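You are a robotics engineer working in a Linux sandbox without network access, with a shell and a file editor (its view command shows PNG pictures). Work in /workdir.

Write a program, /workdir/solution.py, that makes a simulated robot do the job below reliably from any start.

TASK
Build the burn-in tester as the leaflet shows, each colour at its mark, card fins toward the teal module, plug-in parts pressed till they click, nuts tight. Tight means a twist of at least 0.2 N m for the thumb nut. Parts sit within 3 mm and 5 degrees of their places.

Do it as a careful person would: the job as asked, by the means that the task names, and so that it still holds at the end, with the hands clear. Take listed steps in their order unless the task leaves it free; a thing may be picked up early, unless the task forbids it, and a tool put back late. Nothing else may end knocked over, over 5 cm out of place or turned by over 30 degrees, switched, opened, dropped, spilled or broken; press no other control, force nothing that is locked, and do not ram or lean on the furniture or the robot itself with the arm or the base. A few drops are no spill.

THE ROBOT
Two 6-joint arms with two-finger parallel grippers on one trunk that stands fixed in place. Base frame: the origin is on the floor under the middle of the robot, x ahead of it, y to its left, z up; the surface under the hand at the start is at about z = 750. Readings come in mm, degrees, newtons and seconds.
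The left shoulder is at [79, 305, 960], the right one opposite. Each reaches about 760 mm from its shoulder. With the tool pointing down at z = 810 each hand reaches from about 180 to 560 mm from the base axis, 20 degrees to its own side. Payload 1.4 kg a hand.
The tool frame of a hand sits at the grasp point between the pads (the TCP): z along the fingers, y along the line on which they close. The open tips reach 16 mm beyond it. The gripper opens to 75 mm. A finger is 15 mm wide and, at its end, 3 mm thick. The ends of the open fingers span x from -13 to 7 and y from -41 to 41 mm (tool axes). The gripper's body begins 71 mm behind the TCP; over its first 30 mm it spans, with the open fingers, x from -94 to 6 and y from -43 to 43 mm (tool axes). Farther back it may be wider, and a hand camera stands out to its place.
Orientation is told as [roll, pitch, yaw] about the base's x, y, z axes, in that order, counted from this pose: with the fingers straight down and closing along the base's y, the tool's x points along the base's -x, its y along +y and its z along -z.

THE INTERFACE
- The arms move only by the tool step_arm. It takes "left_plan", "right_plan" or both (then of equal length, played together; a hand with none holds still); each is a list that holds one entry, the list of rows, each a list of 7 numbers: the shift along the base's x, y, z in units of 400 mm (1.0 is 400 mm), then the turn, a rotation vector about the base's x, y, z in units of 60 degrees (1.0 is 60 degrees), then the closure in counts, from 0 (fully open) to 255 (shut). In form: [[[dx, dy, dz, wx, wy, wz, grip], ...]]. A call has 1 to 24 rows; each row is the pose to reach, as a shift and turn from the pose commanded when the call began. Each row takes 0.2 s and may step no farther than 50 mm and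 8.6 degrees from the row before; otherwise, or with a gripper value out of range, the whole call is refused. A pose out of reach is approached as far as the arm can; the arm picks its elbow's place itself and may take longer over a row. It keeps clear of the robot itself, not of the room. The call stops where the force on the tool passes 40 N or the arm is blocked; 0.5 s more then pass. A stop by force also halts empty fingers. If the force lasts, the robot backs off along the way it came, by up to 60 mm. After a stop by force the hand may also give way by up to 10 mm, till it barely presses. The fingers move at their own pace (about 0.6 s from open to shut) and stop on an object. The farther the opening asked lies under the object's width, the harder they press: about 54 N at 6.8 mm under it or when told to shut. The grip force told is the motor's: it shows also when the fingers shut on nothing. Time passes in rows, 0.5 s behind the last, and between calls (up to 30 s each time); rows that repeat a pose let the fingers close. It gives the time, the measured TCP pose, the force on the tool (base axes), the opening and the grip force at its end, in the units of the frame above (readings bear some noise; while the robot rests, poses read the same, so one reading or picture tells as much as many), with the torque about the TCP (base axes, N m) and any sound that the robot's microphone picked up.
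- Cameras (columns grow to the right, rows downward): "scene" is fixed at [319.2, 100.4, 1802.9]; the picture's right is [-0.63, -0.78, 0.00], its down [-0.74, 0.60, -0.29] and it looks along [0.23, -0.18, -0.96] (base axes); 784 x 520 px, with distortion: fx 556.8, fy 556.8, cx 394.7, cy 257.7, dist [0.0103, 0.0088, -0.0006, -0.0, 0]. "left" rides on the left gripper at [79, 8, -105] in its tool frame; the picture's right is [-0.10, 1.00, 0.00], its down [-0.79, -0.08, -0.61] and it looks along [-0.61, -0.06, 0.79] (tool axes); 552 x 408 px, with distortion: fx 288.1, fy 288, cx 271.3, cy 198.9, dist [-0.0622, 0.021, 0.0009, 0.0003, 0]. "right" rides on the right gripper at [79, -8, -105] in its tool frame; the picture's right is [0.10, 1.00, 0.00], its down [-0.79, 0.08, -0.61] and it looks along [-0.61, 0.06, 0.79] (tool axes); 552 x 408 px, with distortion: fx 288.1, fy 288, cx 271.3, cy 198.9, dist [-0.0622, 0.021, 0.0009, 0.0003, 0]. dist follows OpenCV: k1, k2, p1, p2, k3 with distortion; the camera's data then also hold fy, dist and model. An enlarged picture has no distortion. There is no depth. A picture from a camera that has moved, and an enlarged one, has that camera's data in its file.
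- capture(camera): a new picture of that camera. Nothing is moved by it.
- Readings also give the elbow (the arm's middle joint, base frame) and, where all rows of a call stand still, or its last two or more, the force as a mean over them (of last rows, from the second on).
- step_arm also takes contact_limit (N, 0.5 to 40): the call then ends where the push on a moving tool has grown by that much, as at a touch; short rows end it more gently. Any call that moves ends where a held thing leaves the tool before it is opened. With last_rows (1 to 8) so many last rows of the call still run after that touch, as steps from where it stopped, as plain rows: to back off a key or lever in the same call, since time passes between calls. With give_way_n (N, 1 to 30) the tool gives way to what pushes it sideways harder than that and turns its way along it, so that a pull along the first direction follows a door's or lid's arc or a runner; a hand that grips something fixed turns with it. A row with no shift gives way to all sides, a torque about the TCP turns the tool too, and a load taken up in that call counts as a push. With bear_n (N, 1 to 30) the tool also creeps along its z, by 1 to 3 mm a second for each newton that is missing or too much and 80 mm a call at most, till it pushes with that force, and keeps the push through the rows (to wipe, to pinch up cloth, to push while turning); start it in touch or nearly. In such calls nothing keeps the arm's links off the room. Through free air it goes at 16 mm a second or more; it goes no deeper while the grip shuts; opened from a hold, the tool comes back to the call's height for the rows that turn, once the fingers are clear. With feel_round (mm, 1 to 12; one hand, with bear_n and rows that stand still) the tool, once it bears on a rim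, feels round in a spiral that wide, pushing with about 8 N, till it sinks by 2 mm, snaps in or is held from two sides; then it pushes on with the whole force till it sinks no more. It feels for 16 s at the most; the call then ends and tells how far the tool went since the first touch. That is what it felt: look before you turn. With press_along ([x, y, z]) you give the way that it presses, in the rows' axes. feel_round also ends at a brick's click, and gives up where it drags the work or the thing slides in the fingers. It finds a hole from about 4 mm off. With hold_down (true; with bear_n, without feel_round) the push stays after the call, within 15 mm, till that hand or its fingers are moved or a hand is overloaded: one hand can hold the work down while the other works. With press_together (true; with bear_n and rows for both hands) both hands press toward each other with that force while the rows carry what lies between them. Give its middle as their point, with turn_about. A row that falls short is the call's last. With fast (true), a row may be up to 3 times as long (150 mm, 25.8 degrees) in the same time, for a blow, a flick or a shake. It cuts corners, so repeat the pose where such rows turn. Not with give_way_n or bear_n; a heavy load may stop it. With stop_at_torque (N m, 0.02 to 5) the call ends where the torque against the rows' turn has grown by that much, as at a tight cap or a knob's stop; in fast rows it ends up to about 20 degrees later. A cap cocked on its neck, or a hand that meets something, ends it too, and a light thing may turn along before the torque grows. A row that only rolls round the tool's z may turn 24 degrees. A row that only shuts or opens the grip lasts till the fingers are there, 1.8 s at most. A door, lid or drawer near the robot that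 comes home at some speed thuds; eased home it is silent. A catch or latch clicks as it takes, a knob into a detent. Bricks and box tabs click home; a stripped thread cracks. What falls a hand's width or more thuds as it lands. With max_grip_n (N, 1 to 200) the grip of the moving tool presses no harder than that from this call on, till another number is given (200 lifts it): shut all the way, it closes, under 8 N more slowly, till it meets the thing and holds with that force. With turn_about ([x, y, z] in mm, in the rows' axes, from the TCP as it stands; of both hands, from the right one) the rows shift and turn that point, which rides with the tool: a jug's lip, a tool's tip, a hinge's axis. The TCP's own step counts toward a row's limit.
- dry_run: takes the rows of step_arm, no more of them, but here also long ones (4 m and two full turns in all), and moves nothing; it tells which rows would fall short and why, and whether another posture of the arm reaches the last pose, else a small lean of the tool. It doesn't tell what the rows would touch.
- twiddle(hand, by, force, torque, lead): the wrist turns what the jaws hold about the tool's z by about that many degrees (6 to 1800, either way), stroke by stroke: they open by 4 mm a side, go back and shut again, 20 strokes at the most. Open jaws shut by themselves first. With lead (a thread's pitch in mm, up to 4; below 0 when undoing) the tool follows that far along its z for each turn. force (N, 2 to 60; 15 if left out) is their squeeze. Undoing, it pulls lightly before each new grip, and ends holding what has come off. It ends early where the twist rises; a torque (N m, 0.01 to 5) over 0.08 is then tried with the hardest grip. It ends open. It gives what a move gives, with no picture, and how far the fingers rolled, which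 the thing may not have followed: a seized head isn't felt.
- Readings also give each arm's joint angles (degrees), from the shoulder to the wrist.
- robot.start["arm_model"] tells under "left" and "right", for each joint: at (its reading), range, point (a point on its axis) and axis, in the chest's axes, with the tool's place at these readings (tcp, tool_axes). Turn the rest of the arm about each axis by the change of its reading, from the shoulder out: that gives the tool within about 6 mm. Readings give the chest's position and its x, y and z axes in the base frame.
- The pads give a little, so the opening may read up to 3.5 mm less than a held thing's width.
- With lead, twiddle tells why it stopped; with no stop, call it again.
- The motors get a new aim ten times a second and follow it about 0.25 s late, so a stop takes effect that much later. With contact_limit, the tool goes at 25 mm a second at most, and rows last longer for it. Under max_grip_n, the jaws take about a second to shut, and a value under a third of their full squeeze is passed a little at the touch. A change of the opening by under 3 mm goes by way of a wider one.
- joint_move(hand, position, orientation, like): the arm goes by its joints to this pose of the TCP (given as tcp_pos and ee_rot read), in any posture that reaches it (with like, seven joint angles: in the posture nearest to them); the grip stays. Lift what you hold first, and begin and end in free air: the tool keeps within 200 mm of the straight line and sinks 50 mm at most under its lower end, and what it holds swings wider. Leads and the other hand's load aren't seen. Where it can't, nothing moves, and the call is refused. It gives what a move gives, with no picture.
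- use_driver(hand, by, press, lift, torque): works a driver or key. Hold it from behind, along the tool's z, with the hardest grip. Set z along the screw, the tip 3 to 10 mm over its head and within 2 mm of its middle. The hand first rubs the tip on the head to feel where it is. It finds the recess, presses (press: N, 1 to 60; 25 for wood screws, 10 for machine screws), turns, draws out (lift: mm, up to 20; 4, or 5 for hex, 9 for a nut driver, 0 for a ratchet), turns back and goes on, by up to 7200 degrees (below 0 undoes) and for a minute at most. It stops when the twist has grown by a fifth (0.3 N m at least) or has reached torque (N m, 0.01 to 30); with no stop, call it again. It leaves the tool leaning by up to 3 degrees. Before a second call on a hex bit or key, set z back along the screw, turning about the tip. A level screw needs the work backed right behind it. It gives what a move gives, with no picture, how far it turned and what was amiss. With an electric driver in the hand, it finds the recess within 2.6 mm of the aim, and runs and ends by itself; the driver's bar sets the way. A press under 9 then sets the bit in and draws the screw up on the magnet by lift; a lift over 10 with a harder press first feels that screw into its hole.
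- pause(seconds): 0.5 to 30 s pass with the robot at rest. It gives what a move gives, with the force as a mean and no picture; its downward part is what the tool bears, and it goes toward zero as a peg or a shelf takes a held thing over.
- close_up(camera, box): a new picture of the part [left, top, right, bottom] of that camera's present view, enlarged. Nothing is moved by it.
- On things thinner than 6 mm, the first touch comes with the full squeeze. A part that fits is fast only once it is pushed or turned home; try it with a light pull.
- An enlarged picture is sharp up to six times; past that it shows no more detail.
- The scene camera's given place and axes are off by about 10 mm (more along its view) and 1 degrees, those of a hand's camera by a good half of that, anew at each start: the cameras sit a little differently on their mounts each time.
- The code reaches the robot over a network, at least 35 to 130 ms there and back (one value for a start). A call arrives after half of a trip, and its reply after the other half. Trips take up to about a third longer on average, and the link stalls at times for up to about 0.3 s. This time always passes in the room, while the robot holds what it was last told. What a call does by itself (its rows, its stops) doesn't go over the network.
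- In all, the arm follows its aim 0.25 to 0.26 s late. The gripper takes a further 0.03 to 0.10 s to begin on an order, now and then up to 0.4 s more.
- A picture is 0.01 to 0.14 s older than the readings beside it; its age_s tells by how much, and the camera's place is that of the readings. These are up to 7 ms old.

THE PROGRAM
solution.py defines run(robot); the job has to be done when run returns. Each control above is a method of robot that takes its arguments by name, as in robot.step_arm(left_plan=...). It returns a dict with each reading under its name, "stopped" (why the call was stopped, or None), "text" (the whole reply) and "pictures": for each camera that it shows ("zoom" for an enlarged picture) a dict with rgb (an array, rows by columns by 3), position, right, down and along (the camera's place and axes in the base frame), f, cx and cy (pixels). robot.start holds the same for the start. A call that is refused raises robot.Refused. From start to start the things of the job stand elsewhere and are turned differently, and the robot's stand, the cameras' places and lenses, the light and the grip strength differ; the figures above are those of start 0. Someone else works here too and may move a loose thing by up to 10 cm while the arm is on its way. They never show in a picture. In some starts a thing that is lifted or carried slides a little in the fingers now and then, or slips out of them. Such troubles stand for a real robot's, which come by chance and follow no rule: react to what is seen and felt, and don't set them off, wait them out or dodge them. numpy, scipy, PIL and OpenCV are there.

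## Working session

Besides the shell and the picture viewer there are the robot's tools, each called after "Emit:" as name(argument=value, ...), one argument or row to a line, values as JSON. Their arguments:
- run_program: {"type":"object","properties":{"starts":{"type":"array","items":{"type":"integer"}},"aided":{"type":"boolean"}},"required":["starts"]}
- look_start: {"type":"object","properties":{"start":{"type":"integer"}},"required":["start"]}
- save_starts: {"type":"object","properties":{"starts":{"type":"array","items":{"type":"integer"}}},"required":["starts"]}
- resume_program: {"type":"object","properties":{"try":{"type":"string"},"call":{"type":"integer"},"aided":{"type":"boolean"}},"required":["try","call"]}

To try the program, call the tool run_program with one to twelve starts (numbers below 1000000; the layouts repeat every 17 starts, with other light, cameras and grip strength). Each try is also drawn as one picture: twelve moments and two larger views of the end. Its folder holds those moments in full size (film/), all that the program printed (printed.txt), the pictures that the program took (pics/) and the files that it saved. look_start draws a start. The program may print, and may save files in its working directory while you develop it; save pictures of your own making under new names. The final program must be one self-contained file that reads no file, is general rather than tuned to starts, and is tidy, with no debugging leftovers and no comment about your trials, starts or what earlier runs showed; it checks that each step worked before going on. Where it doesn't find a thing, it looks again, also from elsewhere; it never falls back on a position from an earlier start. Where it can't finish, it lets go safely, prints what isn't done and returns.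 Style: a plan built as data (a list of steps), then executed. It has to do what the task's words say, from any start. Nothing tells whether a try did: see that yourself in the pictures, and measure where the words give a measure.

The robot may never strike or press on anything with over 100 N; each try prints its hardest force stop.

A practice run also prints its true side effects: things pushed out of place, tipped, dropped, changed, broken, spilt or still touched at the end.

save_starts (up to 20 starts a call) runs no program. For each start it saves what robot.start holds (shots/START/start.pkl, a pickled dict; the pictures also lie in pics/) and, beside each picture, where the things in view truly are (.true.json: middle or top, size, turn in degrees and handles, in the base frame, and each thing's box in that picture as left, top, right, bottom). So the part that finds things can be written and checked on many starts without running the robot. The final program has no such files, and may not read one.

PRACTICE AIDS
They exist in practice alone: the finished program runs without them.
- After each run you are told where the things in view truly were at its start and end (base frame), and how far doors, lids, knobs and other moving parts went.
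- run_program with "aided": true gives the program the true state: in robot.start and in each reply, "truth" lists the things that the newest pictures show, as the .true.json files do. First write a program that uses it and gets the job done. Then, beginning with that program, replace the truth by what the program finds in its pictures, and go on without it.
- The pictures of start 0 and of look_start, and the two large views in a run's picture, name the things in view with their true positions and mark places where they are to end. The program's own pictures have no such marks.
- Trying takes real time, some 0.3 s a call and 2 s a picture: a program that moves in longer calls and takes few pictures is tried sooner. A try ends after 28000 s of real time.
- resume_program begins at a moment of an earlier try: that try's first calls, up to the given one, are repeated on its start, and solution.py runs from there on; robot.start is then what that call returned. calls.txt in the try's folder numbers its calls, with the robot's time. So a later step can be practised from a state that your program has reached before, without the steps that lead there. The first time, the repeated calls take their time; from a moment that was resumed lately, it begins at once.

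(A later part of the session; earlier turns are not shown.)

```bash
cd /workdir; cat src/a_geom.py src/b_track.py src/c_models.py
```

```text
"""Builds the burn-in tester with two arms, a scene camera and two hand cameras.

Lengths are in mm, angles in degrees, poses are 4 x 4 matrices.
"""
import heapq
from collections import namedtuple
from functools import lru_cache
from itertools import permutations
from operator import itemgetter

import cv2
import numpy as np
from scipy.spatial.transform import Rotation

cv2.setNumThreads(1)

# ---------------------------------------------------------------- poses

TABLE = 750.0
X, Y, Z = np.eye(3)
DOWN = np.diag([-1.0, 1.0, -1.0])
CUBE = np.mgrid[-1:2:2, -1:2:2, -1:2:2].reshape(3, -1).T


def rot(vector):
    return cv2.Rodrigues(np.radians(np.asarray(vector, float)))[0]


def rotvec(matrix):
    return np.degrees(Rotation.from_matrix(matrix[:3, :3]).as_rotvec())


def pose(place=(0, 0, 0), turn=None):
    out = np.eye(4)
    out[:3, 3] = place
    if turn is not None:
        out[:3, :3] = turn
    return out


def flat(x, y, yaw=0.0, z=TABLE):
    return pose((x, y, z), rot(Z * yaw))


def turned(p, yaw):
    return p @ pose(turn=rot(Z * yaw))


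def inv(p):
    return pose(-p[:3, :3].T @ p[:3, 3], p[:3, :3].T)


def apply(p, points):
    return np.asarray(points, float) @ p[:3, :3].T + p[:3, 3]


def shifted(p, shift):
    return pose(p[:3, 3] + shift, p[:3, :3])


def nudged(p, twist):
    """The pose after a shift and a turn about its own origin, both in the outer axes."""
    return pose(p[:3, 3] + twist[:3], rot(twist[3:]) @ p[:3, :3])


def between(a, b):
    """The twist that nudges a into b."""
    return np.r_[b[:3, 3] - a[:3, 3], rotvec(b[:3, :3] @ a[:3, :3].T)]


def steps(a, b, count):
    """So many evenly spaced poses that lead from a to b."""
    twist = between(a, b)
    return [nudged(a, twist * (k + 1) / count) for k in range(count)]


def yaw_of(p):
    return np.degrees(np.arctan2(p[1, 0] - p[0, 1], p[0, 0] + p[1, 1]))


def wrap(angle, period=360.0):
    return (angle + period / 2) % period - period / 2


def norm(v):
    return float(np.linalg.norm(v))


def lever(axes, point):
    """The twist about a point that unit shifts along and turns about the axes of a pose make."""
    out = np.kron(np.eye(2), axes[:3, :3])
    out[:3, 3:] = np.radians(np.cross(axes[:3, :3].T, point - axes[:3, 3])).T
    return out


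def scatter(spread, place=None, axes=None):
    """The covariance of a pose that is uncertain by spread along and about its own or the given axes."""
    root = np.diag(np.maximum(spread, 0.01))
    if place is not None:
        root = lever(place if axes is None else axes, place[:3, 3]) @ root
    return root @ root.T


def aim(yaw, tilt):
    """Tool axes with a level closing line and the fingers tilted away from the hand camera."""
    return rot(Z * yaw) @ rot(-Y * tilt) @ DOWN


# ---------------------------------------------------------------- shapes and edge fitting

COLOURS = {
    'wood': (222, 190, 145), 'pcb': (35, 120, 70), 'black': (42, 42, 46), 'navy': (45, 72, 120),
    'steel': (170, 175, 182), 'post': (105, 130, 115), 'gold': (225, 215, 150), 'brass': (195, 168, 65),
    'teal': (45, 155, 145), 'grey': (125, 125, 135), 'blue': (45, 75, 190), 'purple': (135, 60, 175),
    'red': (210, 55, 65), 'yellow': (225, 195, 45), 'green': (55, 175, 85), 'white': (225, 228, 228),
    'orange': (228, 125, 50), 'finger': (50, 50, 52), 'card': (45, 45, 40), 'hole': (30, 28, 25)}
FLAWS = np.array([0.2, 0.2])  # by how much a thing's outline may be swollen, and its size be off, against its model
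PAINTS = list(COLOURS)
PALETTE = np.array(list(COLOURS.values()), np.float32)


def box(paint, x, y, z):
    return paint, -1, (x[0], y[0], z[0]), (x[1], y[1], z[1])


def block(paint, x, y, length, width, z):
    return box(paint, (x - length / 2, x + length / 2), (y - width / 2, y + width / 2), z)


def rod(paint, axis, middle, radius, span):
    lo, hi = np.array(middle, float) - radius, np.array(middle, float) + radius
    lo[axis], hi[axis] = span
    return paint, axis, lo, hi


def frame(paint, x, y, length, width, wall, z):
    """Four walls round a pocket; length and width are the outer ones."""
    return ([block(paint, x + s * (length - wall) / 2, y, wall, width, z) for s in (-1, 1)]
            + [block(paint, x, y + s * (width - wall) / 2, length - 2 * wall, wall, z) for s in (-1, 1)])


class Shape:
    """A rigid thing made of boxes and rods along its axes, with points spread over their edges."""

    def __init__(self, solids, spacing=2.0):
        self.solids = solids
        self.paint = np.array([PAINTS.index(s[0]) for s in solids])
        self.axis = np.array([s[1] for s in solids])
        self.lo = np.array([s[2] for s in solids], np.float32)
        self.hi = np.array([s[3] for s in solids], np.float32)
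        self.low, self.high = self.lo.min(0), self.hi.max(0)
        self.middle = (self.low + self.high) / 2.0
        self.radius = np.median(self.hi - self.lo, axis=1) / 2 * (self.axis >= 0)
        self.corners = np.array([[(self.low, self.high)[i >> k & 1][k] for k in range(3)] for i in range(8)])
        self.spacing = spacing
        edges = [e for i in range(len(solids)) for e in self._edges(i)]
        self.points, self.ways, self.owner = self._stack(edges)

    @staticmethod
    def _stack(edges):
        return (np.concatenate([p for p, _, _ in edges]),
                np.concatenate([np.broadcast_to(w, p.shape) for p, w, _ in edges]),
                np.concatenate([np.full(len(p), i) for p, _, i in edges]))

    def _line(self, i, k, point):
        length = self.hi[i, k] - self.lo[i, k]
        count = int(length / self.spacing + 0.3)
        points = np.tile(np.asarray(point, float), (count, 1))
        points[:, k] = self.lo[i, k] + length * (np.arange(count) + 1) / (count + 1)
        return points, np.eye(3)[k], i

    def _edges(self, i):
        lo, hi, k = self.lo[i], self.hi[i], self.axis[i]
        thin = hi - lo < 0.3
        if k < 0:
            for k in range(3):
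                a, b = (k + 1) % 3, (k + 2) % 3
                for u in (hi[a], lo[a])[:2 - thin[a]]:
                    for v in (hi[b], lo[b])[:2 - thin[b]]:
                        yield self._line(i, k, u * np.eye(3)[a] + v * np.eye(3)[b])
            return
        a, b = np.eye(3)[(k + 1) % 3], np.eye(3)[(k + 2) % 3]
        radius = (hi - lo) @ a / 2
        count = max(8, int(2 * np.pi * radius / self.spacing))
        angle = np.arange(count)[:, None] * 2 * np.pi / count
        for end in (hi[k], lo[k])[:2 - thin[k]]:
            points = (lo + hi) / 2 + radius * (np.cos(angle) * a + np.sin(angle) * b)
            points[:, k] = end
            yield points, np.cos(angle) * b - np.sin(angle) * a, i

    def outline(self, eye):
        """The fixed edge points together with the rods' silhouettes as seen from eye."""
        edges = []
        for i in np.nonzero(self.axis >= 0)[0]:
            k = self.axis[i]
            middle = (self.lo[i] + self.hi[i]) / 2
            side = np.cross(np.eye(3)[k], eye - middle)
            side *= (self.hi[i] - self.lo[i])[(k + 1) % 3] / 2 / max(norm(side), 1e-6)
            edges += [self._line(i, k, middle + side), self._line(i, k, middle - side)]
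        if not edges:
            return self.points, self.ways, self.owner
        return tuple(np.concatenate(p) for p in zip((self.points, self.ways, self.owner), self._stack(edges)))

    def edges(self, view, place, others):
        return Edges(view, self, place, others)

    def cast(self, eye, rays):
        """Distance, solid and face (0 to 2: normal axis, 3: round) that each ray meets first."""
        eye, rays = eye.astype(np.float32), rays.astype(np.float32)
        slope = 1 / np.where(np.abs(rays) < 1e-7, np.float32(1e-7), rays)
        a, b = (self.low - eye) * slope, (self.high - eye) * slope
        near = np.nonzero(np.minimum(a, b).max(1) <= np.maximum(a, b).min(1))[0]
        depth = np.full(len(rays), np.inf, np.float32)
        solid, face = np.zeros((2, len(rays)), int)
        if not len(near):
            return depth, solid, face
        rays, slope = rays[near], slope[near]
        a = (self.lo - eye).T[:, None, :] * slope.T[:, :, None]
        b = (self.hi - eye).T[:, None, :] * slope.T[:, :, None]
        enters, leave = np.minimum(a, b), np.maximum(a, b).min(0)
        enter = enters.max(0)
        for i in np.nonzero(self.axis >= 0)[0]:
            across = [(self.axis[i] + 1) % 3, (self.axis[i] + 2) % 3]
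            radius = (self.hi[i] - self.lo[i])[across[0]] / 2
            off, way = (eye - (self.lo[i] + self.hi[i]) / 2)[across], rays[:, across]
            square = (way * way).sum(1) + 1e-9
            mid = -(way @ off) / square
            room = (radius ** 2 - ((off + way * mid[:, None]) ** 2).sum(1)) / square
            half = np.sqrt(np.maximum(room, 0))
            enter[:, i] = np.where(room > 0, np.maximum(enter[:, i], mid - half), np.inf)
            leave[:, i] = np.minimum(leave[:, i], mid + half)
        enter[(enter > leave) | (enter < 0)] = np.inf
        first, rows = enter.argmin(1), np.arange(len(near))
        planes = enters[:, rows, first]
        depth[near], solid[near] = enter[rows, first], first
        face[near] = np.where(depth[near] > planes.max(0) + 1e-3, 3, planes.argmax(0))
        return depth, solid, face


def joined(bodies):
    """One shape made of placed shapes that stand square to each other."""
    return Shape([(paint, axis, *np.sort(apply(place, (lo, hi)), axis=0)) for shape, place in bodies
                  for paint, axis, lo, hi in shape.solids], bodies[0][0].spacing)


class View:
    """A picture without distortion and the pose of its camera (x right, y down, z along)."""

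    def __init__(self, picture):
        image = np.asarray(picture['rgb'])
        self.f, self.centre = float(picture['f']), np.array([picture['cx'], picture['cy']], float)
        if picture.get('dist') is not None:
            cx, cy = self.centre
            seen = np.array([[self.f, 0, cx], [0, picture.get('fy', self.f), cy], [0, 0, 1]])
            ideal = np.array([[self.f, 0, cx], [0, self.f, cy], [0, 0, 1]])
            maps = cv2.initUndistortRectifyMap(seen, np.asarray(picture['dist'], float), None, ideal,
                                               image.shape[1::-1], cv2.CV_32FC1)
            image = cv2.remap(image, *maps, cv2.INTER_CUBIC, borderMode=cv2.BORDER_REPLICATE)
        self.rgb = image
        self.size = np.array(image.shape[1::-1])
        self.smooth = cv2.GaussianBlur(image.astype(np.float32), (0, 0), 0.7)
        u, _, v = np.linalg.svd(np.array([picture['right'], picture['down'], picture['along']], float).T)
        self.pose = pose(picture['position'], u @ v)
        self.blind = np.zeros(image.shape[:2], np.uint8)

    def project(self, points):
        local = apply(inv(self.pose), points)
        return local[..., :2] / np.maximum(local[..., 2:], 1.0) * self.f + self.centre

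    def rays(self, pixels):
        rays = np.c_[(np.reshape(pixels, (-1, 2)) - self.centre) / self.f, np.ones(np.size(pixels) // 2)]
        return rays / np.linalg.norm(rays, axis=1)[:, None] @ self.pose[:3, :3].T

    def on_plane(self, pixels, z):
        rays = self.rays(pixels)
        return self.pose[:3, 3] + rays * ((z - self.pose[2, 3]) / rays[:, 2])[:, None]

    def blank(self, pieces):
        """Marks what the convex pieces hide."""
        for piece in pieces:
            cv2.fillConvexPoly(self.blind, cv2.convexHull(np.rint(self.project(piece)).astype(np.int32)), 1)
        self.blind = cv2.dilate(self.blind, np.ones((2 * int(2 + self.f / 300) + 1,) * 2, np.uint8))

    def sees(self, pixels, margin=3):
        inside = np.all((pixels > margin) & (pixels < self.size - 1 - margin), axis=-1)
        u, v = np.moveaxis(np.clip(pixels, 0, self.size - 1).astype(int), -1, 0)
        return inside & (self.blind[v, u] == 0)

    def sample(self, pixels):
        pixels = pixels.astype(np.float32)
        return cv2.remap(self.smooth, pixels[..., 0], pixels[..., 1], cv2.INTER_LINEAR,
                         borderMode=cv2.BORDER_REPLICATE)

    def colours(self, points, bodies):
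        """The colour seen at each point; not a number where the point is hidden."""
        pixels = self.project(points)
        shown = self.trace(pixels, bodies)[0] > np.linalg.norm(points - self.pose[:3, 3], axis=1) - 2
        return np.where((shown & self.sees(pixels))[:, None], self.sample(pixels[None])[0], np.nan)

    def trace(self, pixels, bodies):
        """Distance, body (-1: the table), solid and shade (paint * 4 + face) behind each pixel."""
        rays = self.rays(pixels)
        depth = np.full(len(rays), 1e5)
        body, solid, shade = np.full(len(rays), -1), np.zeros(len(rays), int), np.full(len(rays), 2)
        for k, (shape, place) in enumerate(bodies):
            back = inv(place)
            d, s, f = shape.cast(apply(back, self.pose[:3, 3]), rays @ back[:3, :3].T)
            hit = d < depth
            depth[hit], body[hit], solid[hit], shade[hit] = d[hit], k, s[hit], (shape.paint[s] * 4 + f)[hit]
        return depth, body, solid, shade


class Edges:
    """The edges of a placed shape that one view shows, with the colour step expected across each."""

    def __init__(self, view, shape, place, others=(), limit=900):
        self.view = view
        points, ways, owner = shape.outline(apply(inv(place), view.pose[:3, 3]))
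        keep = np.nonzero(view.sees(view.project(apply(place, points)), 6))[0]
        if len(keep) > 3 * limit:
            keep = np.sort(np.random.default_rng(0).choice(keep, 3 * limit, replace=False))
        self.index, self.points, self.ways, owner = keep, points[keep], ways[keep], owner[keep]
        self.count = 0
        if not len(keep):
            return
        pixels, normals = self.locate(place)
        distance = np.linalg.norm(apply(place, self.points) - view.pose[:3, 3], axis=1)
        sides = np.concatenate([pixels - 1.2 * normals, pixels + 1.2 * normals])
        depth, body, solid, shade = (a.reshape(2, -1) for a in view.trace(sides, [(shape, place), *others]))
        slack = 0.6 + 5 * distance / view.f + np.sqrt(3 * shape.radius[owner] * distance / view.f)
        mine = (body == 0) & (solid == owner) & (np.abs(depth - distance) < slack)
        painted = shade[0] // 4 != shade[1] // 4
        good = mine.any(0) & (depth > distance - slack).all(0) & (shade[0] != shade[1])
        eaves = (body < 0) & (np.abs(self.points[:, 2] - 4.75) < 1) & (place[2, 3] < TABLE + 6) & (np.abs(self.ways[:, 2]) < 0.5)
        shade[eaves], lit = 3, ~eaves.any(0)  # under an overhang the table lies in shadow
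        self.index, self.points, self.ways = keep[good], self.points[good], self.ways[good]
        self.shade, self.painted, self.count = shade[:, good], (painted & lit)[good], int(good.sum())
        self.step = (PALETTE[self.shade[1] // 4] - PALETTE[self.shade[0] // 4]) * lit[good, None]
        self.outward, self.scale = ((body[0] == 0) * 1.0 - (body[1] == 0))[good], (view.f / distance)[good]

    def locate(self, place):
        pixels = self.view.project(apply(place, self.points))
        along = self.view.project(apply(place, self.points + 0.1 * self.ways)) - pixels
        along /= np.linalg.norm(along, axis=1)[:, None] + 1e-9
        return pixels, along[:, ::-1] * (1, -1)

    def learn_colours(self, place):
        """Replaces the nominal colour steps by those that the picture shows beside the edges."""
        pixels, normals = self.locate(place)
        seen = self.view.sample(np.array([pixels - 2 * normals, pixels + 2 * normals]))
        pair = self.shade.min(0) * 1000 + self.shade.max(0)
        sign = np.where(self.shade[0] < self.shade[1], 1, -1)[:, None]
        for key in np.unique(pair):
            rows = pair == key
            if rows.sum() >= 4:
                step = np.median(((seen[1] - seen[0]) * sign)[rows], axis=0) * sign[rows]
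                self.step[rows] = 0.25 * self.step[rows] + 0.75 * step

    def response(self, place, reach):
        """How well the expected step shows at each whole-pixel offset along each edge's normal."""
        pixels, normals = self.locate(place)
        offsets = np.arange(-reach - 2, reach + 3)
        line = pixels[:, None] + offsets[:, None] * normals[:, None]
        aside = normals[:, None, ::-1] * (1.3, -1.3)
        profile = sum(self.view.sample(line + k * aside) for k in (-1, 0, 1)) / 3
        change = profile[:, 2:] - profile[:, :-2]
        way = self.step / (np.linalg.norm(self.step, axis=1)[:, None] + 1e-3)
        forward = np.einsum('nsc,nc->ns', change, way)
        astray = np.linalg.norm(change - forward[..., None] * way[:, None], axis=2)
        vague = np.linalg.norm(self.step, axis=1)[:, None] < 8
        return pixels, normals, np.where(vague, np.linalg.norm(change, axis=2), forward - 0.3 * astray)

    def measure(self, place, reach):
        """Offset in pixels from each edge to its match, and the match's weight."""
        pixels, normals, score = self.response(place, reach)
        inner = score[:, 1:-1]
        peaks = (inner >= score[:, :-2]) & (inner >= score[:, 2:])
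        offsets = np.arange(-reach, reach + 1)
        best = (np.sqrt(np.maximum(inner, 0)) * peaks * np.exp(-0.6 * (offsets / reach) ** 2)).argmax(1)
        rows = np.arange(self.count)
        a, b, c = score[rows, best], score[rows, best + 1], score[rows, best + 2]
        offset = offsets[best] + np.clip(0.5 * (a - c) / np.minimum(a - 2 * b + c, -1e-3), -0.6, 0.6)
        weight = np.clip((b - 4) / 25, 0, 1) * peaks[rows, best] * np.where(self.painted, 1, 0.4)
        return pixels, normals, offset, weight

    def slopes(self, place, normals):
        """Pixels along the normals for each mm and degree of a nudge of the shape."""
        view = self.view
        world = apply(place, self.points)
        local = apply(inv(view.pose), world)
        push = np.c_[normals, -(normals * local[:, :2]).sum(1) / local[:, 2]] * (view.f / local[:, 2:])
        push = push @ view.pose[:3, :3].T
        return np.c_[push, np.radians(np.cross(world - place[:3, 3], push))]

    def flaws(self, pixels, normals):
        """Pixels along the normals for each mm by which the thing is swollen and by which it is larger."""
        spokes = pixels - pixels.mean(0)
        growth = (spokes * normals).sum(1) / (np.sqrt((spokes ** 2).sum(1).mean()) + 1)
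        return np.c_[self.outward, growth] * self.scale[:, None]

    def best_shift(self, place, reach):
        """The shift in the picture, up to reach pixels, under which the edges match best."""
        _, normals, score = self.response(place, int(1.42 * reach) + 1)
        score = np.clip(score, 0, 45)[self.painted][::1 + self.count // 400]
        normals = normals[self.painted][::1 + self.count // 400]
        grid = np.mgrid[-reach:reach + 1, -reach:reach + 1].reshape(2, -1).T
        column = np.rint(normals @ grid.T).astype(int) + score.shape[1] // 2
        total = np.take_along_axis(score, column, 1).sum(0) * (1 - 0.12 * (grid ** 2).sum(1) / reach ** 2)
        return grid[total.argmax()]


class Fit:
    """A fitted pose, the share of the edges that matched, their number and the pose's information.

    Its support is that share among the edges that fix the pose's least proven direction.
    """

    def __init__(self, place, share=0.0, count=0, information=None, support=0.0):
        self.pose, self.share, self.count, self.information, self.support = place, share, count, information, support
        self.merit = share * min(1, count / 40) * min(1, 0.6 + support)


def fit_shape(views, shape, guess, covariance, others=(), search=0, reaches=(6, 4, 3, 2), start=None):
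    """Fits a shape to its edges in the views, held to the guess by its covariance."""
    prior = np.linalg.inv(covariance)
    place = guess if start is None else start
    flawed = np.diag(np.r_[np.zeros(6), FLAWS ** -2])
    flawed[:6, :6] = prior
    if search:
        edges = shape.edges(views[0], place, others)
        if edges.count < 8 or edges.painted.sum() < 6:
            return Fit(guess)
        shift = edges.best_shift(place, int(search))
        normals = edges.locate(place)[1]
        slopes = edges.slopes(place, normals) * np.sqrt(20 / edges.count)
        wanted = normals @ shift * np.sqrt(20 / edges.count)
        place = nudged(place, np.linalg.solve(slopes.T @ slopes + prior, slopes.T @ wanted))
    for turn, reach in enumerate(reaches):
        if turn in (0, len(reaches) - 2):
            found = [e for e in (shape.edges(v, place, others) for v in views) if e.count]
            if sum(e.count for e in found) < 8:
                return Fit(guess)
            for edges in found if turn else ():
                edges.learn_colours(place)
        matches = [e.measure(place, reach) for e in found]
        slopes = np.concatenate([np.c_[e.slopes(place, m[1]), e.flaws(*m[:2])] for e, m in zip(found, matches)])
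        offset, weight = (np.concatenate([m[k] for m in matches]) for k in (2, 3))
        gone, twist = np.r_[between(guess, place), 0, 0], np.zeros(8)
        for scale in np.geomspace(reach, max(0.6, reach / 5), 5):
            trust = weight / (1 + ((offset - slopes @ twist) / scale) ** 2) ** 1.5
            information = slopes.T @ (slopes * trust[:, None]) / (1 + trust.sum() / 150)
            pull = slopes.T @ (offset * trust) / (1 + trust.sum() / 150)
            twist = np.linalg.solve(information + flawed, pull - flawed @ gone)
        place = nudged(place, twist[:6])
    information = information[:6, :6] - information[:6, 6:] @ np.linalg.solve((information + flawed)[6:, 6:], information[6:, :6])
    painted = np.concatenate([e.painted & (np.linalg.norm(e.step, axis=1) > 20) for e in found])
    met = (np.abs(offset - slopes @ twist) < 1.3) & (weight > np.where(painted, 0.15, 0.06))
    matched = met & painted
    proven, expected = (slopes[rows, :6].T @ slopes[rows, :6] + 3 * prior for rows in (matched, painted))
    support = np.linalg.eigvals(np.linalg.solve(expected, proven)).real.min()
    return Fit(place, matched.sum() / max(painted.sum(), 1), int(met.sum()), information, support)


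def search_shape(views, shape, guess, covariance, others=(), good=0.7, tries=12):
    """Fits a shape from starts scattered round the guess until one matches well."""
    rng, spread = np.random.default_rng(len(shape.points)), np.sqrt(np.diag(covariance))
    scale = views[0].f / norm(apply(guess, shape.middle) - views[0].pose[:3, 3])
    blur = scale * (spread[:3].max() + np.radians(spread[3:].max()) * norm(shape.high - shape.low) / 4)
    reaches = [r for r in (12, 9, 6, 4, 3, 2) if r < max(5, 2.5 * blur)]
    best = Fit(guess)
    for turn in range(tries):
        start = nudged(guess, rng.multivariate_normal(np.zeros(6), covariance) * (turn > 2))
        search = min(70, (2.5 if turn != 2 else 6) * blur + 2) if turn else 0
        fit = fit_shape(views, shape, guess, 4 * covariance, others, search, reaches, start)
        best = max(best, fit, key=lambda f: f.merit)
        if best.share > good and best.support > 0.3 and (turn or blur < 3):
            break
    return fit_shape(views, shape, guess, 4 * covariance, others, 0, (3, 2, 2), best.pose) if best.count else best


# ---------------------------------------------------------------- the kit

PCB, POST_TOP, STUD_TOP = 13.6, 79.6, 99.0
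ROW = 26.0 * np.arange(2, -3, -1)
POSTS = ((12.0, 79.0), (12.0, -79.0))
KIT_PAINTS = {'module': ('grey', 'teal'), 'card': ('red', 'yellow', 'green', 'white', 'orange'),
              'fuse': ('purple', 'orange', 'orange', 'purple', 'orange')}
MARKS = {'module': [(-74.5, y, PCB) for y in (106, -106)], 'card': [(-24.8, y, 34.5) for y in ROW],
         'fuse': [(-65.5, y, PCB) for y in ROW]}


def chassis_shape(marks):
    """Origin on the table under the middle, x toward the fan sockets; the marks run from +y to -y."""
    film = (PCB, PCB + 0.05)
    solids = [block('steel', 0, 0, 177, 258, (4, 13)), block('pcb', 0, 0, 172.6, 252, (13, PCB))]
    solids += [box('navy', x, (-64, 64), (PCB, 46.75)) for x in ((-24.7, -21.7), (46.3, 49.3))]
    for side, (x, y), mark in zip((1, -1), POSTS, marks['module']):
        solids += [rod('gold', 2, (end, side * 122, 0), 2.5, film) for end in (-82, 82)]
        solids += frame('black', 58, side * 106, 19, 25, 1.8, (PCB, 19.3))
        solids += frame('black', -45, side * 106, 45, 25, 2, (PCB, 19.1))
        solids += frame('navy', 71, side * 36, 22.2, 66.8, 2.7, (PCB, 29.5))
        solids += [rod('post', 2, (x, y, 0), 5.5, (PCB, POST_TOP)), rod('steel', 2, (x, y, 0), 2.8, (POST_TOP, STUD_TOP)),
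                   block(mark, -74.5, side * 106, 6, 24, film)]
    for tooth in zip([*(ROW + 1.5), -64], [64, *(ROW - 1.5)]):
        solids += [box('navy', x, tooth, (PCB, 48.3)) for x in ((-21.7, -18), (42.3, 46.3))]
    for y, card, fuse in zip(ROW, marks['card'], marks['fuse']):
        solids += frame('black', 12, y, 53.3, 6.5, 2.2, (PCB, 20.7)) + frame('black', -57.7, y, 8.2, 22.1, 2.6, (PCB, 21.2))
        solids += [rod(card, 0, (0, y, 34.5), 6, (-24.75, -24.7)), block(fuse, -65.5, y, 6, 16, film)]
    return Shape(solids)


def module_shape(paint):
    return Shape([block(paint, 0, 0, 52.3, 29.9, (5.9, 25.5)), block('black', 0, 0, 40, 20, (0, 5.9))], 1.5)


def relay_shape():
    return Shape([block('blue', 0, 0, 20.7, 27.9, (5.3, 33.0)), block('black', 0, 0, 14, 20.2, (0, 5.3))], 1.2)


def fan_shape():
    return Shape([block('black', 0, 0, 15, 60, (0, 60))], 1.5)


def card_shape(paint):
    """The fins stand out toward -y."""
    return Shape([block(paint, 0, 0, 47.6, 11.7, (52.7, 64)), block('card', 0, 0, 66, 1.6, (7.5, 53.3)),
                  block('card', 0, 0, 48, 1.6, (0, 7.5)), box('grey', (-13, 13), (-7, -0.8), (20, 43.4))], 1.5)


def fuse_shape(paint):
    return Shape([block(paint, 0, 0, 5, 18.9, (7.1, 19.2))] + [block('steel', 0, y, 0.8, 5.3, (0, 7.1)) for y in (-4.9, 4.9)], 0.8)


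def bar_shape():
    return Shape([block('steel', 0, 0, 22, 180, (0, 9))] + [rod('hole', 2, (0, y, 0), 3.4, (9, 9.05)) for _, y in POSTS], 1.5)


def nut_shape():
    return Shape([rod('brass', 2, (0, 0, 0), 12.55, (4, 14)), rod('brass', 2, (0, 0, 0), 7, (0, 4)),
                  rod('hole', 2, (0, 0, 0), 3.5, (14, 14.05))], 1.0)


def rack_shape():
    return Shape([block('black', 0, 0, 80, 170, (0, 4))]
                 + [s for k in range(-2, 3) for s in frame('black', 0, 32 * k, 73.4, 9, 3, (4, 20))])


def fan_tray_shape():
    return Shape([block('black', 0, 0, 44, 176, (0, 4))] + [s for y in (-48, 48) for s in frame('black', 0, y, 22, 67, 2.7, (4, 15))])


def fuse_strip_shape():
    return Shape([block('black', 0, 0, 30, 180, (0, 3.7))] + [block('black', 0, 36 * k, 8.6, 23, (3.7, 11.2)) for k in range(-2, 3)], 1.5)


def bar_rest_shape():
    return Shape([block('black', 0, 0, 36, 130, (0, 4))] + [block('black', 0, y, 28, 6, (4, 12)) for y in (-50, 50)])
```

```bash
cd /workdir; cat src/d_kin.py src/e_hand.py src/f_arm.py
```

```text
# ---------------------------------------------------------------- kinematics

JOINTS = [0, 1, 3, 4, 5, 6]


class Chain:
    """Forward and closed-form inverse kinematics of one arm."""

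    def __init__(self, model, chest):
        self.at = np.array(model['at'])[JOINTS]
        self.range = np.array(model['range'])[JOINTS]
        self.points = np.array(model['point'])[JOINTS] + chest
        self.axes = np.array(model['axis'])[JOINTS]
        self.axes /= np.linalg.norm(self.axes, axis=1)[:, None]
        u, _, v = np.linalg.svd(np.array(model['tool_axes']).T)
        self.tool = pose(np.array(model['tcp']) + chest, u @ v)
        tool, points, axes = self.forward([0, 0, 90, 0, 90, 0])
        self.base, self.shoulder = points[0, :2], np.array([points[1, 0] - points[0, 0], points[1, 2]])
        self.upper = points[2, 2] - points[1, 2]
        forearm = (points[3] - points[2])[[0, 2]]
        self.lower, self.kink = norm(forearm), np.degrees(np.arctan2(forearm[1], forearm[0]))
        self.wrist = points[4, 0] - points[3, 0]
        self.wrist_in_tool = apply(inv(tool), (points[4, 0], points[3, 1], points[3, 2]))
        self.signs = np.sign([axes[0, 2], axes[4, 2], axes[5, 0]])

    def forward(self, angles):
        """The tool's pose, and a point on and the direction of each joint's axis."""
        turn, shift = np.eye(3), np.zeros(3)
        points, axes = np.zeros((2, 6, 3))
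        for i in range(6):
            points[i], axes[i] = turn @ self.points[i] + shift, turn @ self.axes[i]
            turn = turn @ rot(self.axes[i] * (angles[i] - self.at[i]))
            shift = points[i] - turn @ self.points[i]
        return pose(shift, turn) @ self.tool, points, axes

    def wrist_angles(self, tool):
        """Heading of the arm's plane, and the tool's pitch, swing and roll relative to it."""
        centre = apply(tool, self.wrist_in_tool)
        heading = np.degrees(np.arctan2(centre[1] - self.base[1], centre[0] - self.base[0]))
        local = rot(-Z * heading) @ tool[:3, :3]
        pitch = np.degrees(np.arctan2(-local[2, 2], local[0, 2]))
        swing = np.degrees(np.arcsin(np.clip(local[1, 2], -1, 1)))
        rest = rot(-Z * swing) @ rot(-Y * pitch) @ local
        return heading, pitch, swing, np.degrees(np.arctan2(rest[2, 1], rest[1, 1]))

    def polar(self, tool):
        """Radius, bearing and height of the TCP about the shoulder, then the wrist's angles."""
        dx, dy = tool[:2, 3] - self.base
        return np.array([np.hypot(dx, dy), np.arctan2(dy, dx), tool[2, 3], *self.wrist_angles(tool)])

    def from_polar(self, values):
        radius, bearing, height, heading, pitch, swing, roll = values
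        turn = rot(Z * heading) @ rot(Y * pitch) @ rot(Z * swing) @ rot(X * roll) @ rot(Y * 90)
        return pose((*(self.base + radius * np.array([np.cos(bearing), np.sin(bearing)])), height), turn)

    def margin(self, angles):
        return 4 * min((angles - self.range[:, 0]).min(), (self.range[:, 1] - angles).min())

    def inverse(self, tool):
        """Joint angles, and the room left (mm of stretch or of joint travel; negative: unreachable)."""
        centre = apply(tool, self.wrist_in_tool)
        heading, pitch, swing, roll = self.wrist_angles(tool)
        out = norm(centre[:2] - self.base) - self.shoulder[0] - self.wrist * np.cos(np.radians(pitch))
        up = centre[2] - self.shoulder[1] + self.wrist * np.sin(np.radians(pitch))
        span = np.hypot(out, up)
        bend = np.arccos(np.clip((span ** 2 - self.upper ** 2 - self.lower ** 2) / (2 * self.upper * self.lower), -1, 1))
        lift = np.degrees(np.arctan2(out, up) - np.arctan2(self.lower * np.sin(bend), self.upper + self.lower * np.cos(bend)))
        elbow = np.degrees(bend) + self.kink
        angles = np.array([heading * self.signs[0], lift, elbow, pitch - lift - elbow + 90,
                           90 + swing * self.signs[1], roll * self.signs[2]])
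        return angles, min(self.upper + self.lower - span, self.margin(angles))

    def jacobian(self, angles, point=None):
        """Twist of the tool (at point) for one degree of each joint."""
        tool, points, axes = self.forward(angles)
        point = tool[:3, 3] if point is None else point
        return np.r_[np.radians(np.cross(axes, point - points)).T, axes.T]



# ---------------------------------------------------------------- the gripper

OPEN, TIP = 75.0, 16.0
PAD = np.array([0.0, 0.0, 8.0])
FINGER = np.array([(16, -4, 2.5), (3, -15.5, 5.2), (-8, -26, 7.3), (-27, -45, 15), (-45, -72, 22.7), (-52, -94, 26),
                   (-66, -94, 30)])  # z, far x, thickness
CAMERA_BOX = np.mgrid[-13:13:4j, -13:13:4j, -24:2:4j].reshape(3, -1).T
HAND_BOUNDS = np.array([(-94, -55, -80), (-94, 55, -80), (100, 0, -110), (0, -45, TIP), (0, 45, TIP)])
FINGER_OUTLINE = (((6, 3.46, 13.5), (6, 7.08, -5.9), 24, 1), ((6, 8.08, -10.9), (6, 22.66, -45), 14, 1),
                  ((6, 0.7, 15.8), (6, 1.5, 15.8), 6, 1), ((-4.74, 0, 15), (-15.5, 0, 2.77), 14, -1),
                  ((-17.5, 0, 0.27), (-32.8, 0, -25), 10, -1))


def finger_sections(gap, side, heights):
    """Corners of one finger's cross-sections, in the tool's frame."""
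    far, thick = (np.interp(heights, FINGER[::-1, 0], FINGER[::-1, k]) for k in (1, 2))
    return np.array([[(x, side * (gap / 2 + y), z) for x in (a, 6) for y in (0, t)] for z, a, t in zip(heights, far, thick)])


def gripper_outlines(gap):
    """Convex pieces of the gripper that the hand camera sees."""
    pieces = [np.array([(x, y, z) for x in (-94, 7) for y in (-gap / 2 - 36, gap / 2 + 36) for z in (-62, -100)])]
    for side in (1, -1):
        sections = finger_sections(gap, side, FINGER[:, 0])
        pieces += [sections[k:k + 2].reshape(-1, 3) for k in range(len(sections) - 1)]
    return pieces


@lru_cache(maxsize=None)
def jaw_points(gap):
    """Points over the fingers, the body and the wrist, in the tool's frame."""
    points = []
    for side in (1, -1):
        for a, b, c, d in finger_sections(gap, side, np.r_[16:-10:-4, -12:-66:-5]):
            count = int((c[0] - a[0]) / 5) + 2
            points += [np.linspace(a, c, count), np.linspace(b, d, count), np.linspace(a, b, 5)[1:-1], [(c + d) / 2]]
    wide = max(43, gap / 2 + 30)
    points.append(np.mgrid[-94:6:15j, -wide:wide:15j, -64:-101:2j].reshape(3, -1).T)
    ring = 38 * np.array([(np.cos(a), np.sin(a), 0) for a in np.arange(16) * np.pi / 8])
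    return np.concatenate(points + [ring + (-44, 0, z) for z in (-120, -150, -180, -210, -250)])


def gripper_points(gap, camera):
    """Points over the whole gripper with its camera, in the tool's frame."""
    stalk = np.linspace(camera[:3, 3] - 10 * camera[:3, 2], (-10, 0, -125), 12)
    return np.concatenate([jaw_points(round(gap, 1)), apply(camera, CAMERA_BOX), stalk])


def clearance(points, bodies):
    """The least distance from the points to the table and the bodies; negative inside them."""
    least = points[:, 2].min() - TABLE
    for shape, place in bodies:
        local = apply(inv(place), points)
        near = local[np.all((local > shape.low - 25) & (local < shape.high + 25), axis=1)][:, None]
        if len(near):
            outside = np.maximum(shape.lo - near, near - shape.hi)
            least = min(least, (np.linalg.norm(np.maximum(outside, 0), axis=2) + np.minimum(outside.max(2), 0)).min())
    return float(least)


def skyline(points, bodies):
    """How high each of the points has to be to pass safely over the bodies near it."""
    heights = np.full(len(points), TABLE + 45)
    for shape, place in bodies:
        corners = apply(place, shape.corners)
        near = np.all((points > corners.min(0) - 40)[:, :2] & (points < corners.max(0) + 40)[:, :2], axis=1)
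        heights[near] = np.maximum(heights[near], corners[:, 2].max() + 20)
    return heights


class FingerEdges(Edges):
    """The dark fingers' outline against what lies behind them."""

    def __init__(self, view, place):
        points, ways = [], []
        for side in (1, -1):
            for a, b, count, sense in FINGER_OUTLINE[:5 if view.gap > 60 else 3]:
                a, b = (np.add(p, (0, view.gap / 2, 0)) * (1, side, 1) for p in (a, b))
                points.append(np.linspace(a, b, count))
                ways.append(np.tile((b - a) / norm(b - a) * side * sense, (count, 1)))
        points, ways = np.concatenate(points), np.concatenate(ways)
        keep = view.sees(view.project(apply(place, points)), 6)
        self.view, self.points, self.ways, self.count = view, points[keep], ways[keep], int(keep.sum())
        self.painted, self.step = np.ones(self.count, bool), np.full((self.count, 3), 100.0)
        self.outward, self.scale = np.zeros((2, self.count))

    def learn_colours(self, place):
        """The fingers are darker than nearly everything, so the nominal step stays."""


class Fingers:
    @staticmethod
    def edges(view, place, others):
        return FingerEdges(view, place)


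# ---------------------------------------------------------------- one arm

BASE, OFFSETS, MOUNT, SLACK = slice(0, 6), slice(6, 12), slice(12, 18), slice(18, 24)
SAFE_HEIGHT = TABLE + 122
STAND = (192.0, 868.0)  # a hand camera has to be farther ahead or higher than this
SILL = (245.0, 105.0)  # nearer than this, a hand has to keep so far from the wall, where a window sill stands out
STRIDE = 38.0
FRICTION = np.array([0.17, 0.35, 0.27, 0.25, 0.28, 0.22])  # degrees by which a moving joint trails its command
BIAS = np.array([4, 4, 4, 1, 1, 1])  # the most by which the hand is taken to sag from its command
STIFFNESS = np.array([1400, 1400, 1400, 180, 180, 180])  # N mm per degree
ERROR_SPREAD = np.r_[3, 3, 4, 0.2, 0.2, 0.2, 1, 2, 3, 4, 4, 4, 2, 2, 2, 0.8, 0.8, 0.8, 0.8, 0.8, 0.8, 0.15, 0.15, 0.15]


class Trouble(Exception):
    """A step did not work out."""


class Arm:
    """One arm and its camera. Its pose is that of the real fingers: the reading plus the estimated errors."""

    def __init__(self, robot, side):
        self.robot, self.side = robot, side
        self.chain = Chain(robot.start['arm_model'][side], np.array([0, 0, 960.0]))
        self.errors = np.zeros(len(ERROR_SPREAD))
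        self.travelled, self.clicks, self.barred = 0.0, 0, []
        self.adrift = False  # after a call was cut short, the commanded pose is only roughly known
        self.reading = None
        self.take(robot.start)
        self.command, self.aimed, (self.lead, self.bias), self.wall = self.reading, self.reading, np.zeros((2, 6)), -np.inf
        self.opening, self.held, self.grasp, self.gripped, self.in_hand = self.gap, None, None, None, None
        self.lens = View(robot.start['pictures'][side])
        self.given_camera = inv(self.reading) @ self.lens.pose
        self.camera = self.given_camera

    def take(self, reply):
        turn = Rotation.from_euler('xyz', reply[self.side + '_ee_rot'], degrees=True).as_matrix()
        before, self.reading = self.reading, pose(reply[self.side + '_tcp_pos'], turn @ DOWN)
        if before is not None:
            self.travelled += norm(between(before, self.reading) * (1, 1, 1, 3, 3, 3))
        self.gap = reply[self.side + '_finger_gap']
        self.force = np.array(reply[self.side + '_contact_force'])
        self.torque = np.array(reply[self.side + '_torque'])
        self.text = reply.get('text', '')
        self.stopped = reply.get('stopped')
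        self.clicks += 'snap' in self.text

    def _base(self):
        return nudged(pose((*self.chain.base, 960)), self.errors[BASE]) @ pose((*-self.chain.base, -960))

    def _bent(self, tool, offsets):
        angles = self.chain.inverse(tool)[0]
        return self.chain.forward(angles + offsets)[0] @ inv(self.chain.forward(angles)[0]) @ tool

    def real(self, reading):
        tool = self._base() @ self._bent(reading, self.errors[OFFSETS]) @ nudged(np.eye(4), self.errors[MOUNT])
        return nudged(tool, self.errors[SLACK])

    def nominal(self, tool):
        """The pose that a faultless arm would have at the joint angles of this real pose."""
        return inv(self._base()) @ nudged(tool, -self.errors[SLACK]) @ inv(nudged(np.eye(4), self.errors[MOUNT]))

    def reading_for(self, tool):
        return self._bent(self.nominal(tool), -self.errors[OFFSETS])

    @property
    def pose(self):
        return self.real(self.reading)

    def room(self, tool):
        """How far the pose is from the limits of the arm's stretch and joints, from the robot's stand and from the wall."""
        angles, room = self.chain.inverse(self.nominal(tool))
        if room < 0:
            return room
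        angles = angles - self.errors[OFFSETS]
        reading, joints, _ = self.chain.forward(angles)
        lens = apply(reading, self.given_camera[:3, 3])
        hand = apply(tool, HAND_BOUNDS)[:, :2] - (0, self.wall)
        aside = min(joints[2:, 1].min() - 50 - self.wall, hand[:, 1].min(), (hand - SILL).max(1).min())
        return min(room, self.chain.margin(angles), 2 * (lens[[0, 2]] - STAND).max(), aside)

    def outlines(self):
        """Convex pieces that hold the hand and the arm's links."""
        joints = self.chain.forward(self.chain.inverse(self.reading)[0])[1]
        return [apply(self.pose, gripper_points(self.gap, self.camera)),
                *((joints[link, None] + 48 * CUBE).reshape(-1, 3) for link in ([1, 2], [2, 3], [3, 5]))]

    def sensitivity(self, point):
        """How the hand's pose, taken about a point, changes with each of the errors."""
        tool, angles = self.pose, self.chain.inverse(self.reading)[0] + self.errors[OFFSETS]
        return np.hstack([lever(pose((*self.chain.base, 960)), point), self.chain.jacobian(angles, point),
                          lever(tool, point), lever(pose(tool[:3, 3]), point)])

    def commands(self, path, stride, turn=7.0, bearing=(0, 0, 0)):
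        """Poses to command that lead through the path in spite of the joints' friction, bearing with a force."""
        self.aimed, before, commands = self.reading, self.chain.inverse(self.reading)[0], []
        for goal in map(self.reading_for, path):
            twist = between(self.aimed, goal)
            count = max(1, int(np.ceil(max(norm(twist[:3]) / stride, norm(twist[3:]) / turn))))
            for row in steps(self.aimed, goal, count):
                angles = self.chain.inverse(row)[0]
                self.lead, before = np.clip(self.lead + 2 * (angles - before), -FRICTION, FRICTION), angles
                commands.append(self.strained(row, bearing))
            self.aimed = goal
        return commands

    def strained(self, reading, force):
        """The command under which the soft joints, held at the reading, bear on the pads with the force."""
        levers = self.chain.jacobian(self.chain.inverse(reading)[0], apply(reading, PAD))[:3]
        return nudged(self._bent(reading, self.lead + np.degrees(levers.T @ force) / STIFFNESS), self.bias)

    def learn_bias(self):
        """Takes the miss of a move through free air into later commands; a large one is put down to the commanded pose."""
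        miss = between(self.reading, self.aimed)
        bias = self.bias + 0.6 * miss
        if self.adrift or (np.abs(bias) > BIAS).any():
            log('  resync', self.side, miss, self.bias)
            self.bias, self.adrift = np.zeros(6), False
            self.command = self.strained(self.reading, np.zeros(3))
        else:
            log('  miss', self.side, miss, self.bias)
            self.bias = bias

    def encode(self, commands):
        closure = float(np.clip(255 * (1 - self.opening / OPEN), 0, 255))
        return [[[*map(float, between(self.command, c) / (400, 400, 400, 60, 60, 60)), closure] for c in commands]]

    def move(self, *path, stride=STRIDE, free=True, force=None, **options):
        """Follows the path in straight lines and ends bearing with the force; false if cut short."""
        if force is None:
            return move_together({self: path}, stride, free, **options)
        commands = self.commands(path, stride)
        return play({self: commands + steps(commands[-1], self.strained(self.reading_for(path[-1]), force), 2)}, **options)

    def push(self, force, goal=None):
        reading = self.reading if goal is None else self.reading_for(goal)
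        rows = steps(self.command, self.strained(reading, force), 3)
        done = play({self: rows})
        if not done and not self.stopped:
            self.command = rows[1]
        return done

    def twist(self, torque):
        """Adds so much torque about the upright, in N m, to what the hand bears with."""
        axes = self.chain.jacobian(self.chain.inverse(self.command)[0])[5]
        return play({self: steps(self.command, self._bent(self.command, 1000 * torque * axes / STIFFNESS), 2)})

    def roll(self, path, opening, turn, bearing=(0, 0, 0), **options):
        """Opens or shuts the fingers, then follows a path that mainly turns, by so many degrees a row."""
        self.opening = opening
        return play({self: [self.command, *self.commands(path, STRIDE, turn + 2, bearing)]}, fast=turn > 7, **options)

    def relax(self):
        """Takes the strain off the hand where it is."""
        self.lead = np.zeros(6)
        self.push(np.zeros(3))

    def grip(self, opening, **options):
        self.opening = opening
        return play({self: [self.command]}, **options)

    def grips(self, width):
        return -3.5 < self.gap - width < 1.5

    def check_held(self):
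        if self.held and not self.grips(self.grasp.width):
            part, self.held = self.held, None
            part.leave(self.pose @ self.in_hand, lost=True)
            raise Trouble(f'the {part.name} slipped out of the fingers')

    def sweep(self, start, goal):
        """Poses from start to goal that swing round the shoulder with evenly turning wrist joints."""
        ends = np.array([self.chain.polar(p) for p in (start, goal)])
        change, twist = ends[1] - ends[0], between(start, goal)
        count = 1 + int(max(norm(twist[:3]) / 33, norm(twist[3:]) / 6, np.abs(change[3:]).max() / 7))
        return [self.chain.from_polar(ends[0] + change * (k + 1) / count) for k in range(count)]

    def inward(self, place):
        """The level direction from a place toward the shoulder."""
        return np.r_[self.chain.base - place[:2, 3], 0] / norm(self.chain.base - place[:2, 3])

    def eased(self, tool, room=12):
        """The pose tipped, or else drawn in, as little as it takes to lie well within reach."""
        inward = self.inward(tool)
        for draw in range(0, 200, 15):
            for tip in sorted(range(-30, 31, 2), key=abs):
                eased = nudged(tool, np.r_[draw * inward, tip * np.cross(Z, inward)])
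                if self.room(eased) >= room:
                    return eased
        return tool

    def raised(self, tool, over=None):
        """The pose lifted till the hand and what it holds clear everything on the bench, or else the bodies given."""
        points = gripper_points(max(self.opening, self.gap), self.camera)
        if self.held:
            points = np.r_[points, apply(self.in_hand, self.held.shape.points[::5])]
        eased = tool
        for _ in range(3):
            placed = apply(eased, points)
            lift = ((SAFE_HEIGHT if over is None else skyline(placed, over)) - placed[:, 2]).max()
            tool = shifted(tool, Z * max(0.0, lift))
            eased = self.eased(tool)
        return eased

    def travel(self, goal, over=None):
        """Up, across and down to the goal; no higher than it takes if the bodies to pass over are given."""
        start, end = self.raised(self.pose, over), self.raised(goal, over)
        across = [self.raised(tool if over is None else shifted(tool, -Z * 100), over) for tool in self.sweep(start, end)]
        if not self.move(start, *across[:-1], end, goal):
            self.barred.append(goal)
            raise Trouble(f'the {self.side} arm was stopped on its way')
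        if norm(between(self.pose, goal)[:3]) > 6:
            self.move(goal)

    def settle(self, goal, way, within=0.8, tries=3):
        """Arrives at the goal in short steps along the way, and again from there if it misses."""
        for _ in range(tries):
            self.move(shifted(goal, -way), shifted(goal, -way / 2), stride=10)
            self.move(goal)
            if norm(between(self.pose, goal)[:3] * (1, 1, 0.4)) < within:
                break

    def look(self, points=None, zoom=3.0):
        """A picture from the hand camera, enlarged round the points, with the gripper blanked out."""
        if points is None:
            picture = self.robot.capture(camera=self.side)['pictures'][self.side]
        else:
            self.lens.pose = self.pose @ self.camera
            picture = enlarge(self.robot, self.side, self.lens, points, zoom)
        view = View(picture)
        self.reading = view.pose @ inv(self.given_camera)
        view.pose, view.gap = self.camera, self.gap
        view.blank(gripper_outlines(self.gap))
        view.pose = self.pose @ self.camera
        return view

    def find_fingers(self):
        """Measures where the camera sits by the fingers' outline at two openings; true if it matched."""
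        views, self.camera = [], self.given_camera
        for opening in (40.0, OPEN):
            self.grip(opening)
            view = self.look(apply(self.pose, [(6, y, z) for y in (-62, 62) for z in (-25, 30)]))
            view.pose, view.blind = self.given_camera, view.blind * 0
            views.insert(0, view)
        fits = [fit_shape(views[::turn], Fingers, np.eye(4), scatter((10, 10, 10, 0.4, 0.3, 0.4)), (), 60, (12, 8, 5, 3, 2),
                          pose(depth * self.given_camera[:3, 2])) for turn in (1, -1) for depth in (0, -10, 10, -20, 20)]
        best = max(fits, key=lambda fit: fit.share)
        self.camera = inv(best.pose) @ self.given_camera
        log(self.side, 'fingers', best.share, between(np.eye(4), best.pose))
        return best.share > 0.7


def play(commands, **options):
    """Sends each arm's commands, all arms together; false if a call was cut short."""
    rows = {arm: [] for arm in commands}
    for arm, poses in commands.items():
        for last, goal in zip([arm.command, *poses], poses):
            twist = between(last, goal)
            count = 1 + int(max(norm(twist[:3]) / 48, norm(twist[3:]) / 8.3) / (3 if options.get('fast') else 1))
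            rows[arm] += steps(last, goal, count)
    count = max(map(len, rows.values()))
    for first in range(0, count, 24):
        parts = {arm: (r + r[-1:] * (count - len(r)))[first:first + 24] for arm, r in rows.items()}
        reply = next(iter(rows)).robot.step_arm(**{arm.side + '_plan': arm.encode(p) for arm, p in parts.items()}, **options)
        short = bool(reply['stopped']) or 'out of reach' in reply['text']
        for arm, part in parts.items():
            arm.take(reply)
            arm.command = part[-1]
            if short:
                arm.command, arm.bias, arm.adrift = arm.reading, np.zeros(6), True
            arm.check_held()
        if short:
            return False
    return True


def move_together(paths, stride=STRIDE, free=True, **options):
    """Leads each arm through its path; free says that nothing is touched on the way."""
    arrived = play({arm: arm.commands(path, stride) for arm, path in paths.items()}, **options)
    for arm in paths if arrived and free else ():
        arm.learn_bias()
    return arrived


def enlarge(robot, camera, whole, points, zoom):
    """A close-up of the camera's whole view that holds the points, enlarged by zoom at the most."""
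    size, pixels = whole.size, whole.project(points)
    low, high = np.clip(pixels.min(0), 0, size), np.clip(pixels.max(0), 0, size)
    half = size * np.clip(((high - low) / size).max(), 1 / zoom, 1) / 2
    middle = np.clip((low + high) / 2, half, size - half)
    return robot.close_up(camera=camera, box=[int(v) for v in (*(middle - half), *(middle + half))])['pictures']['zoom']
```

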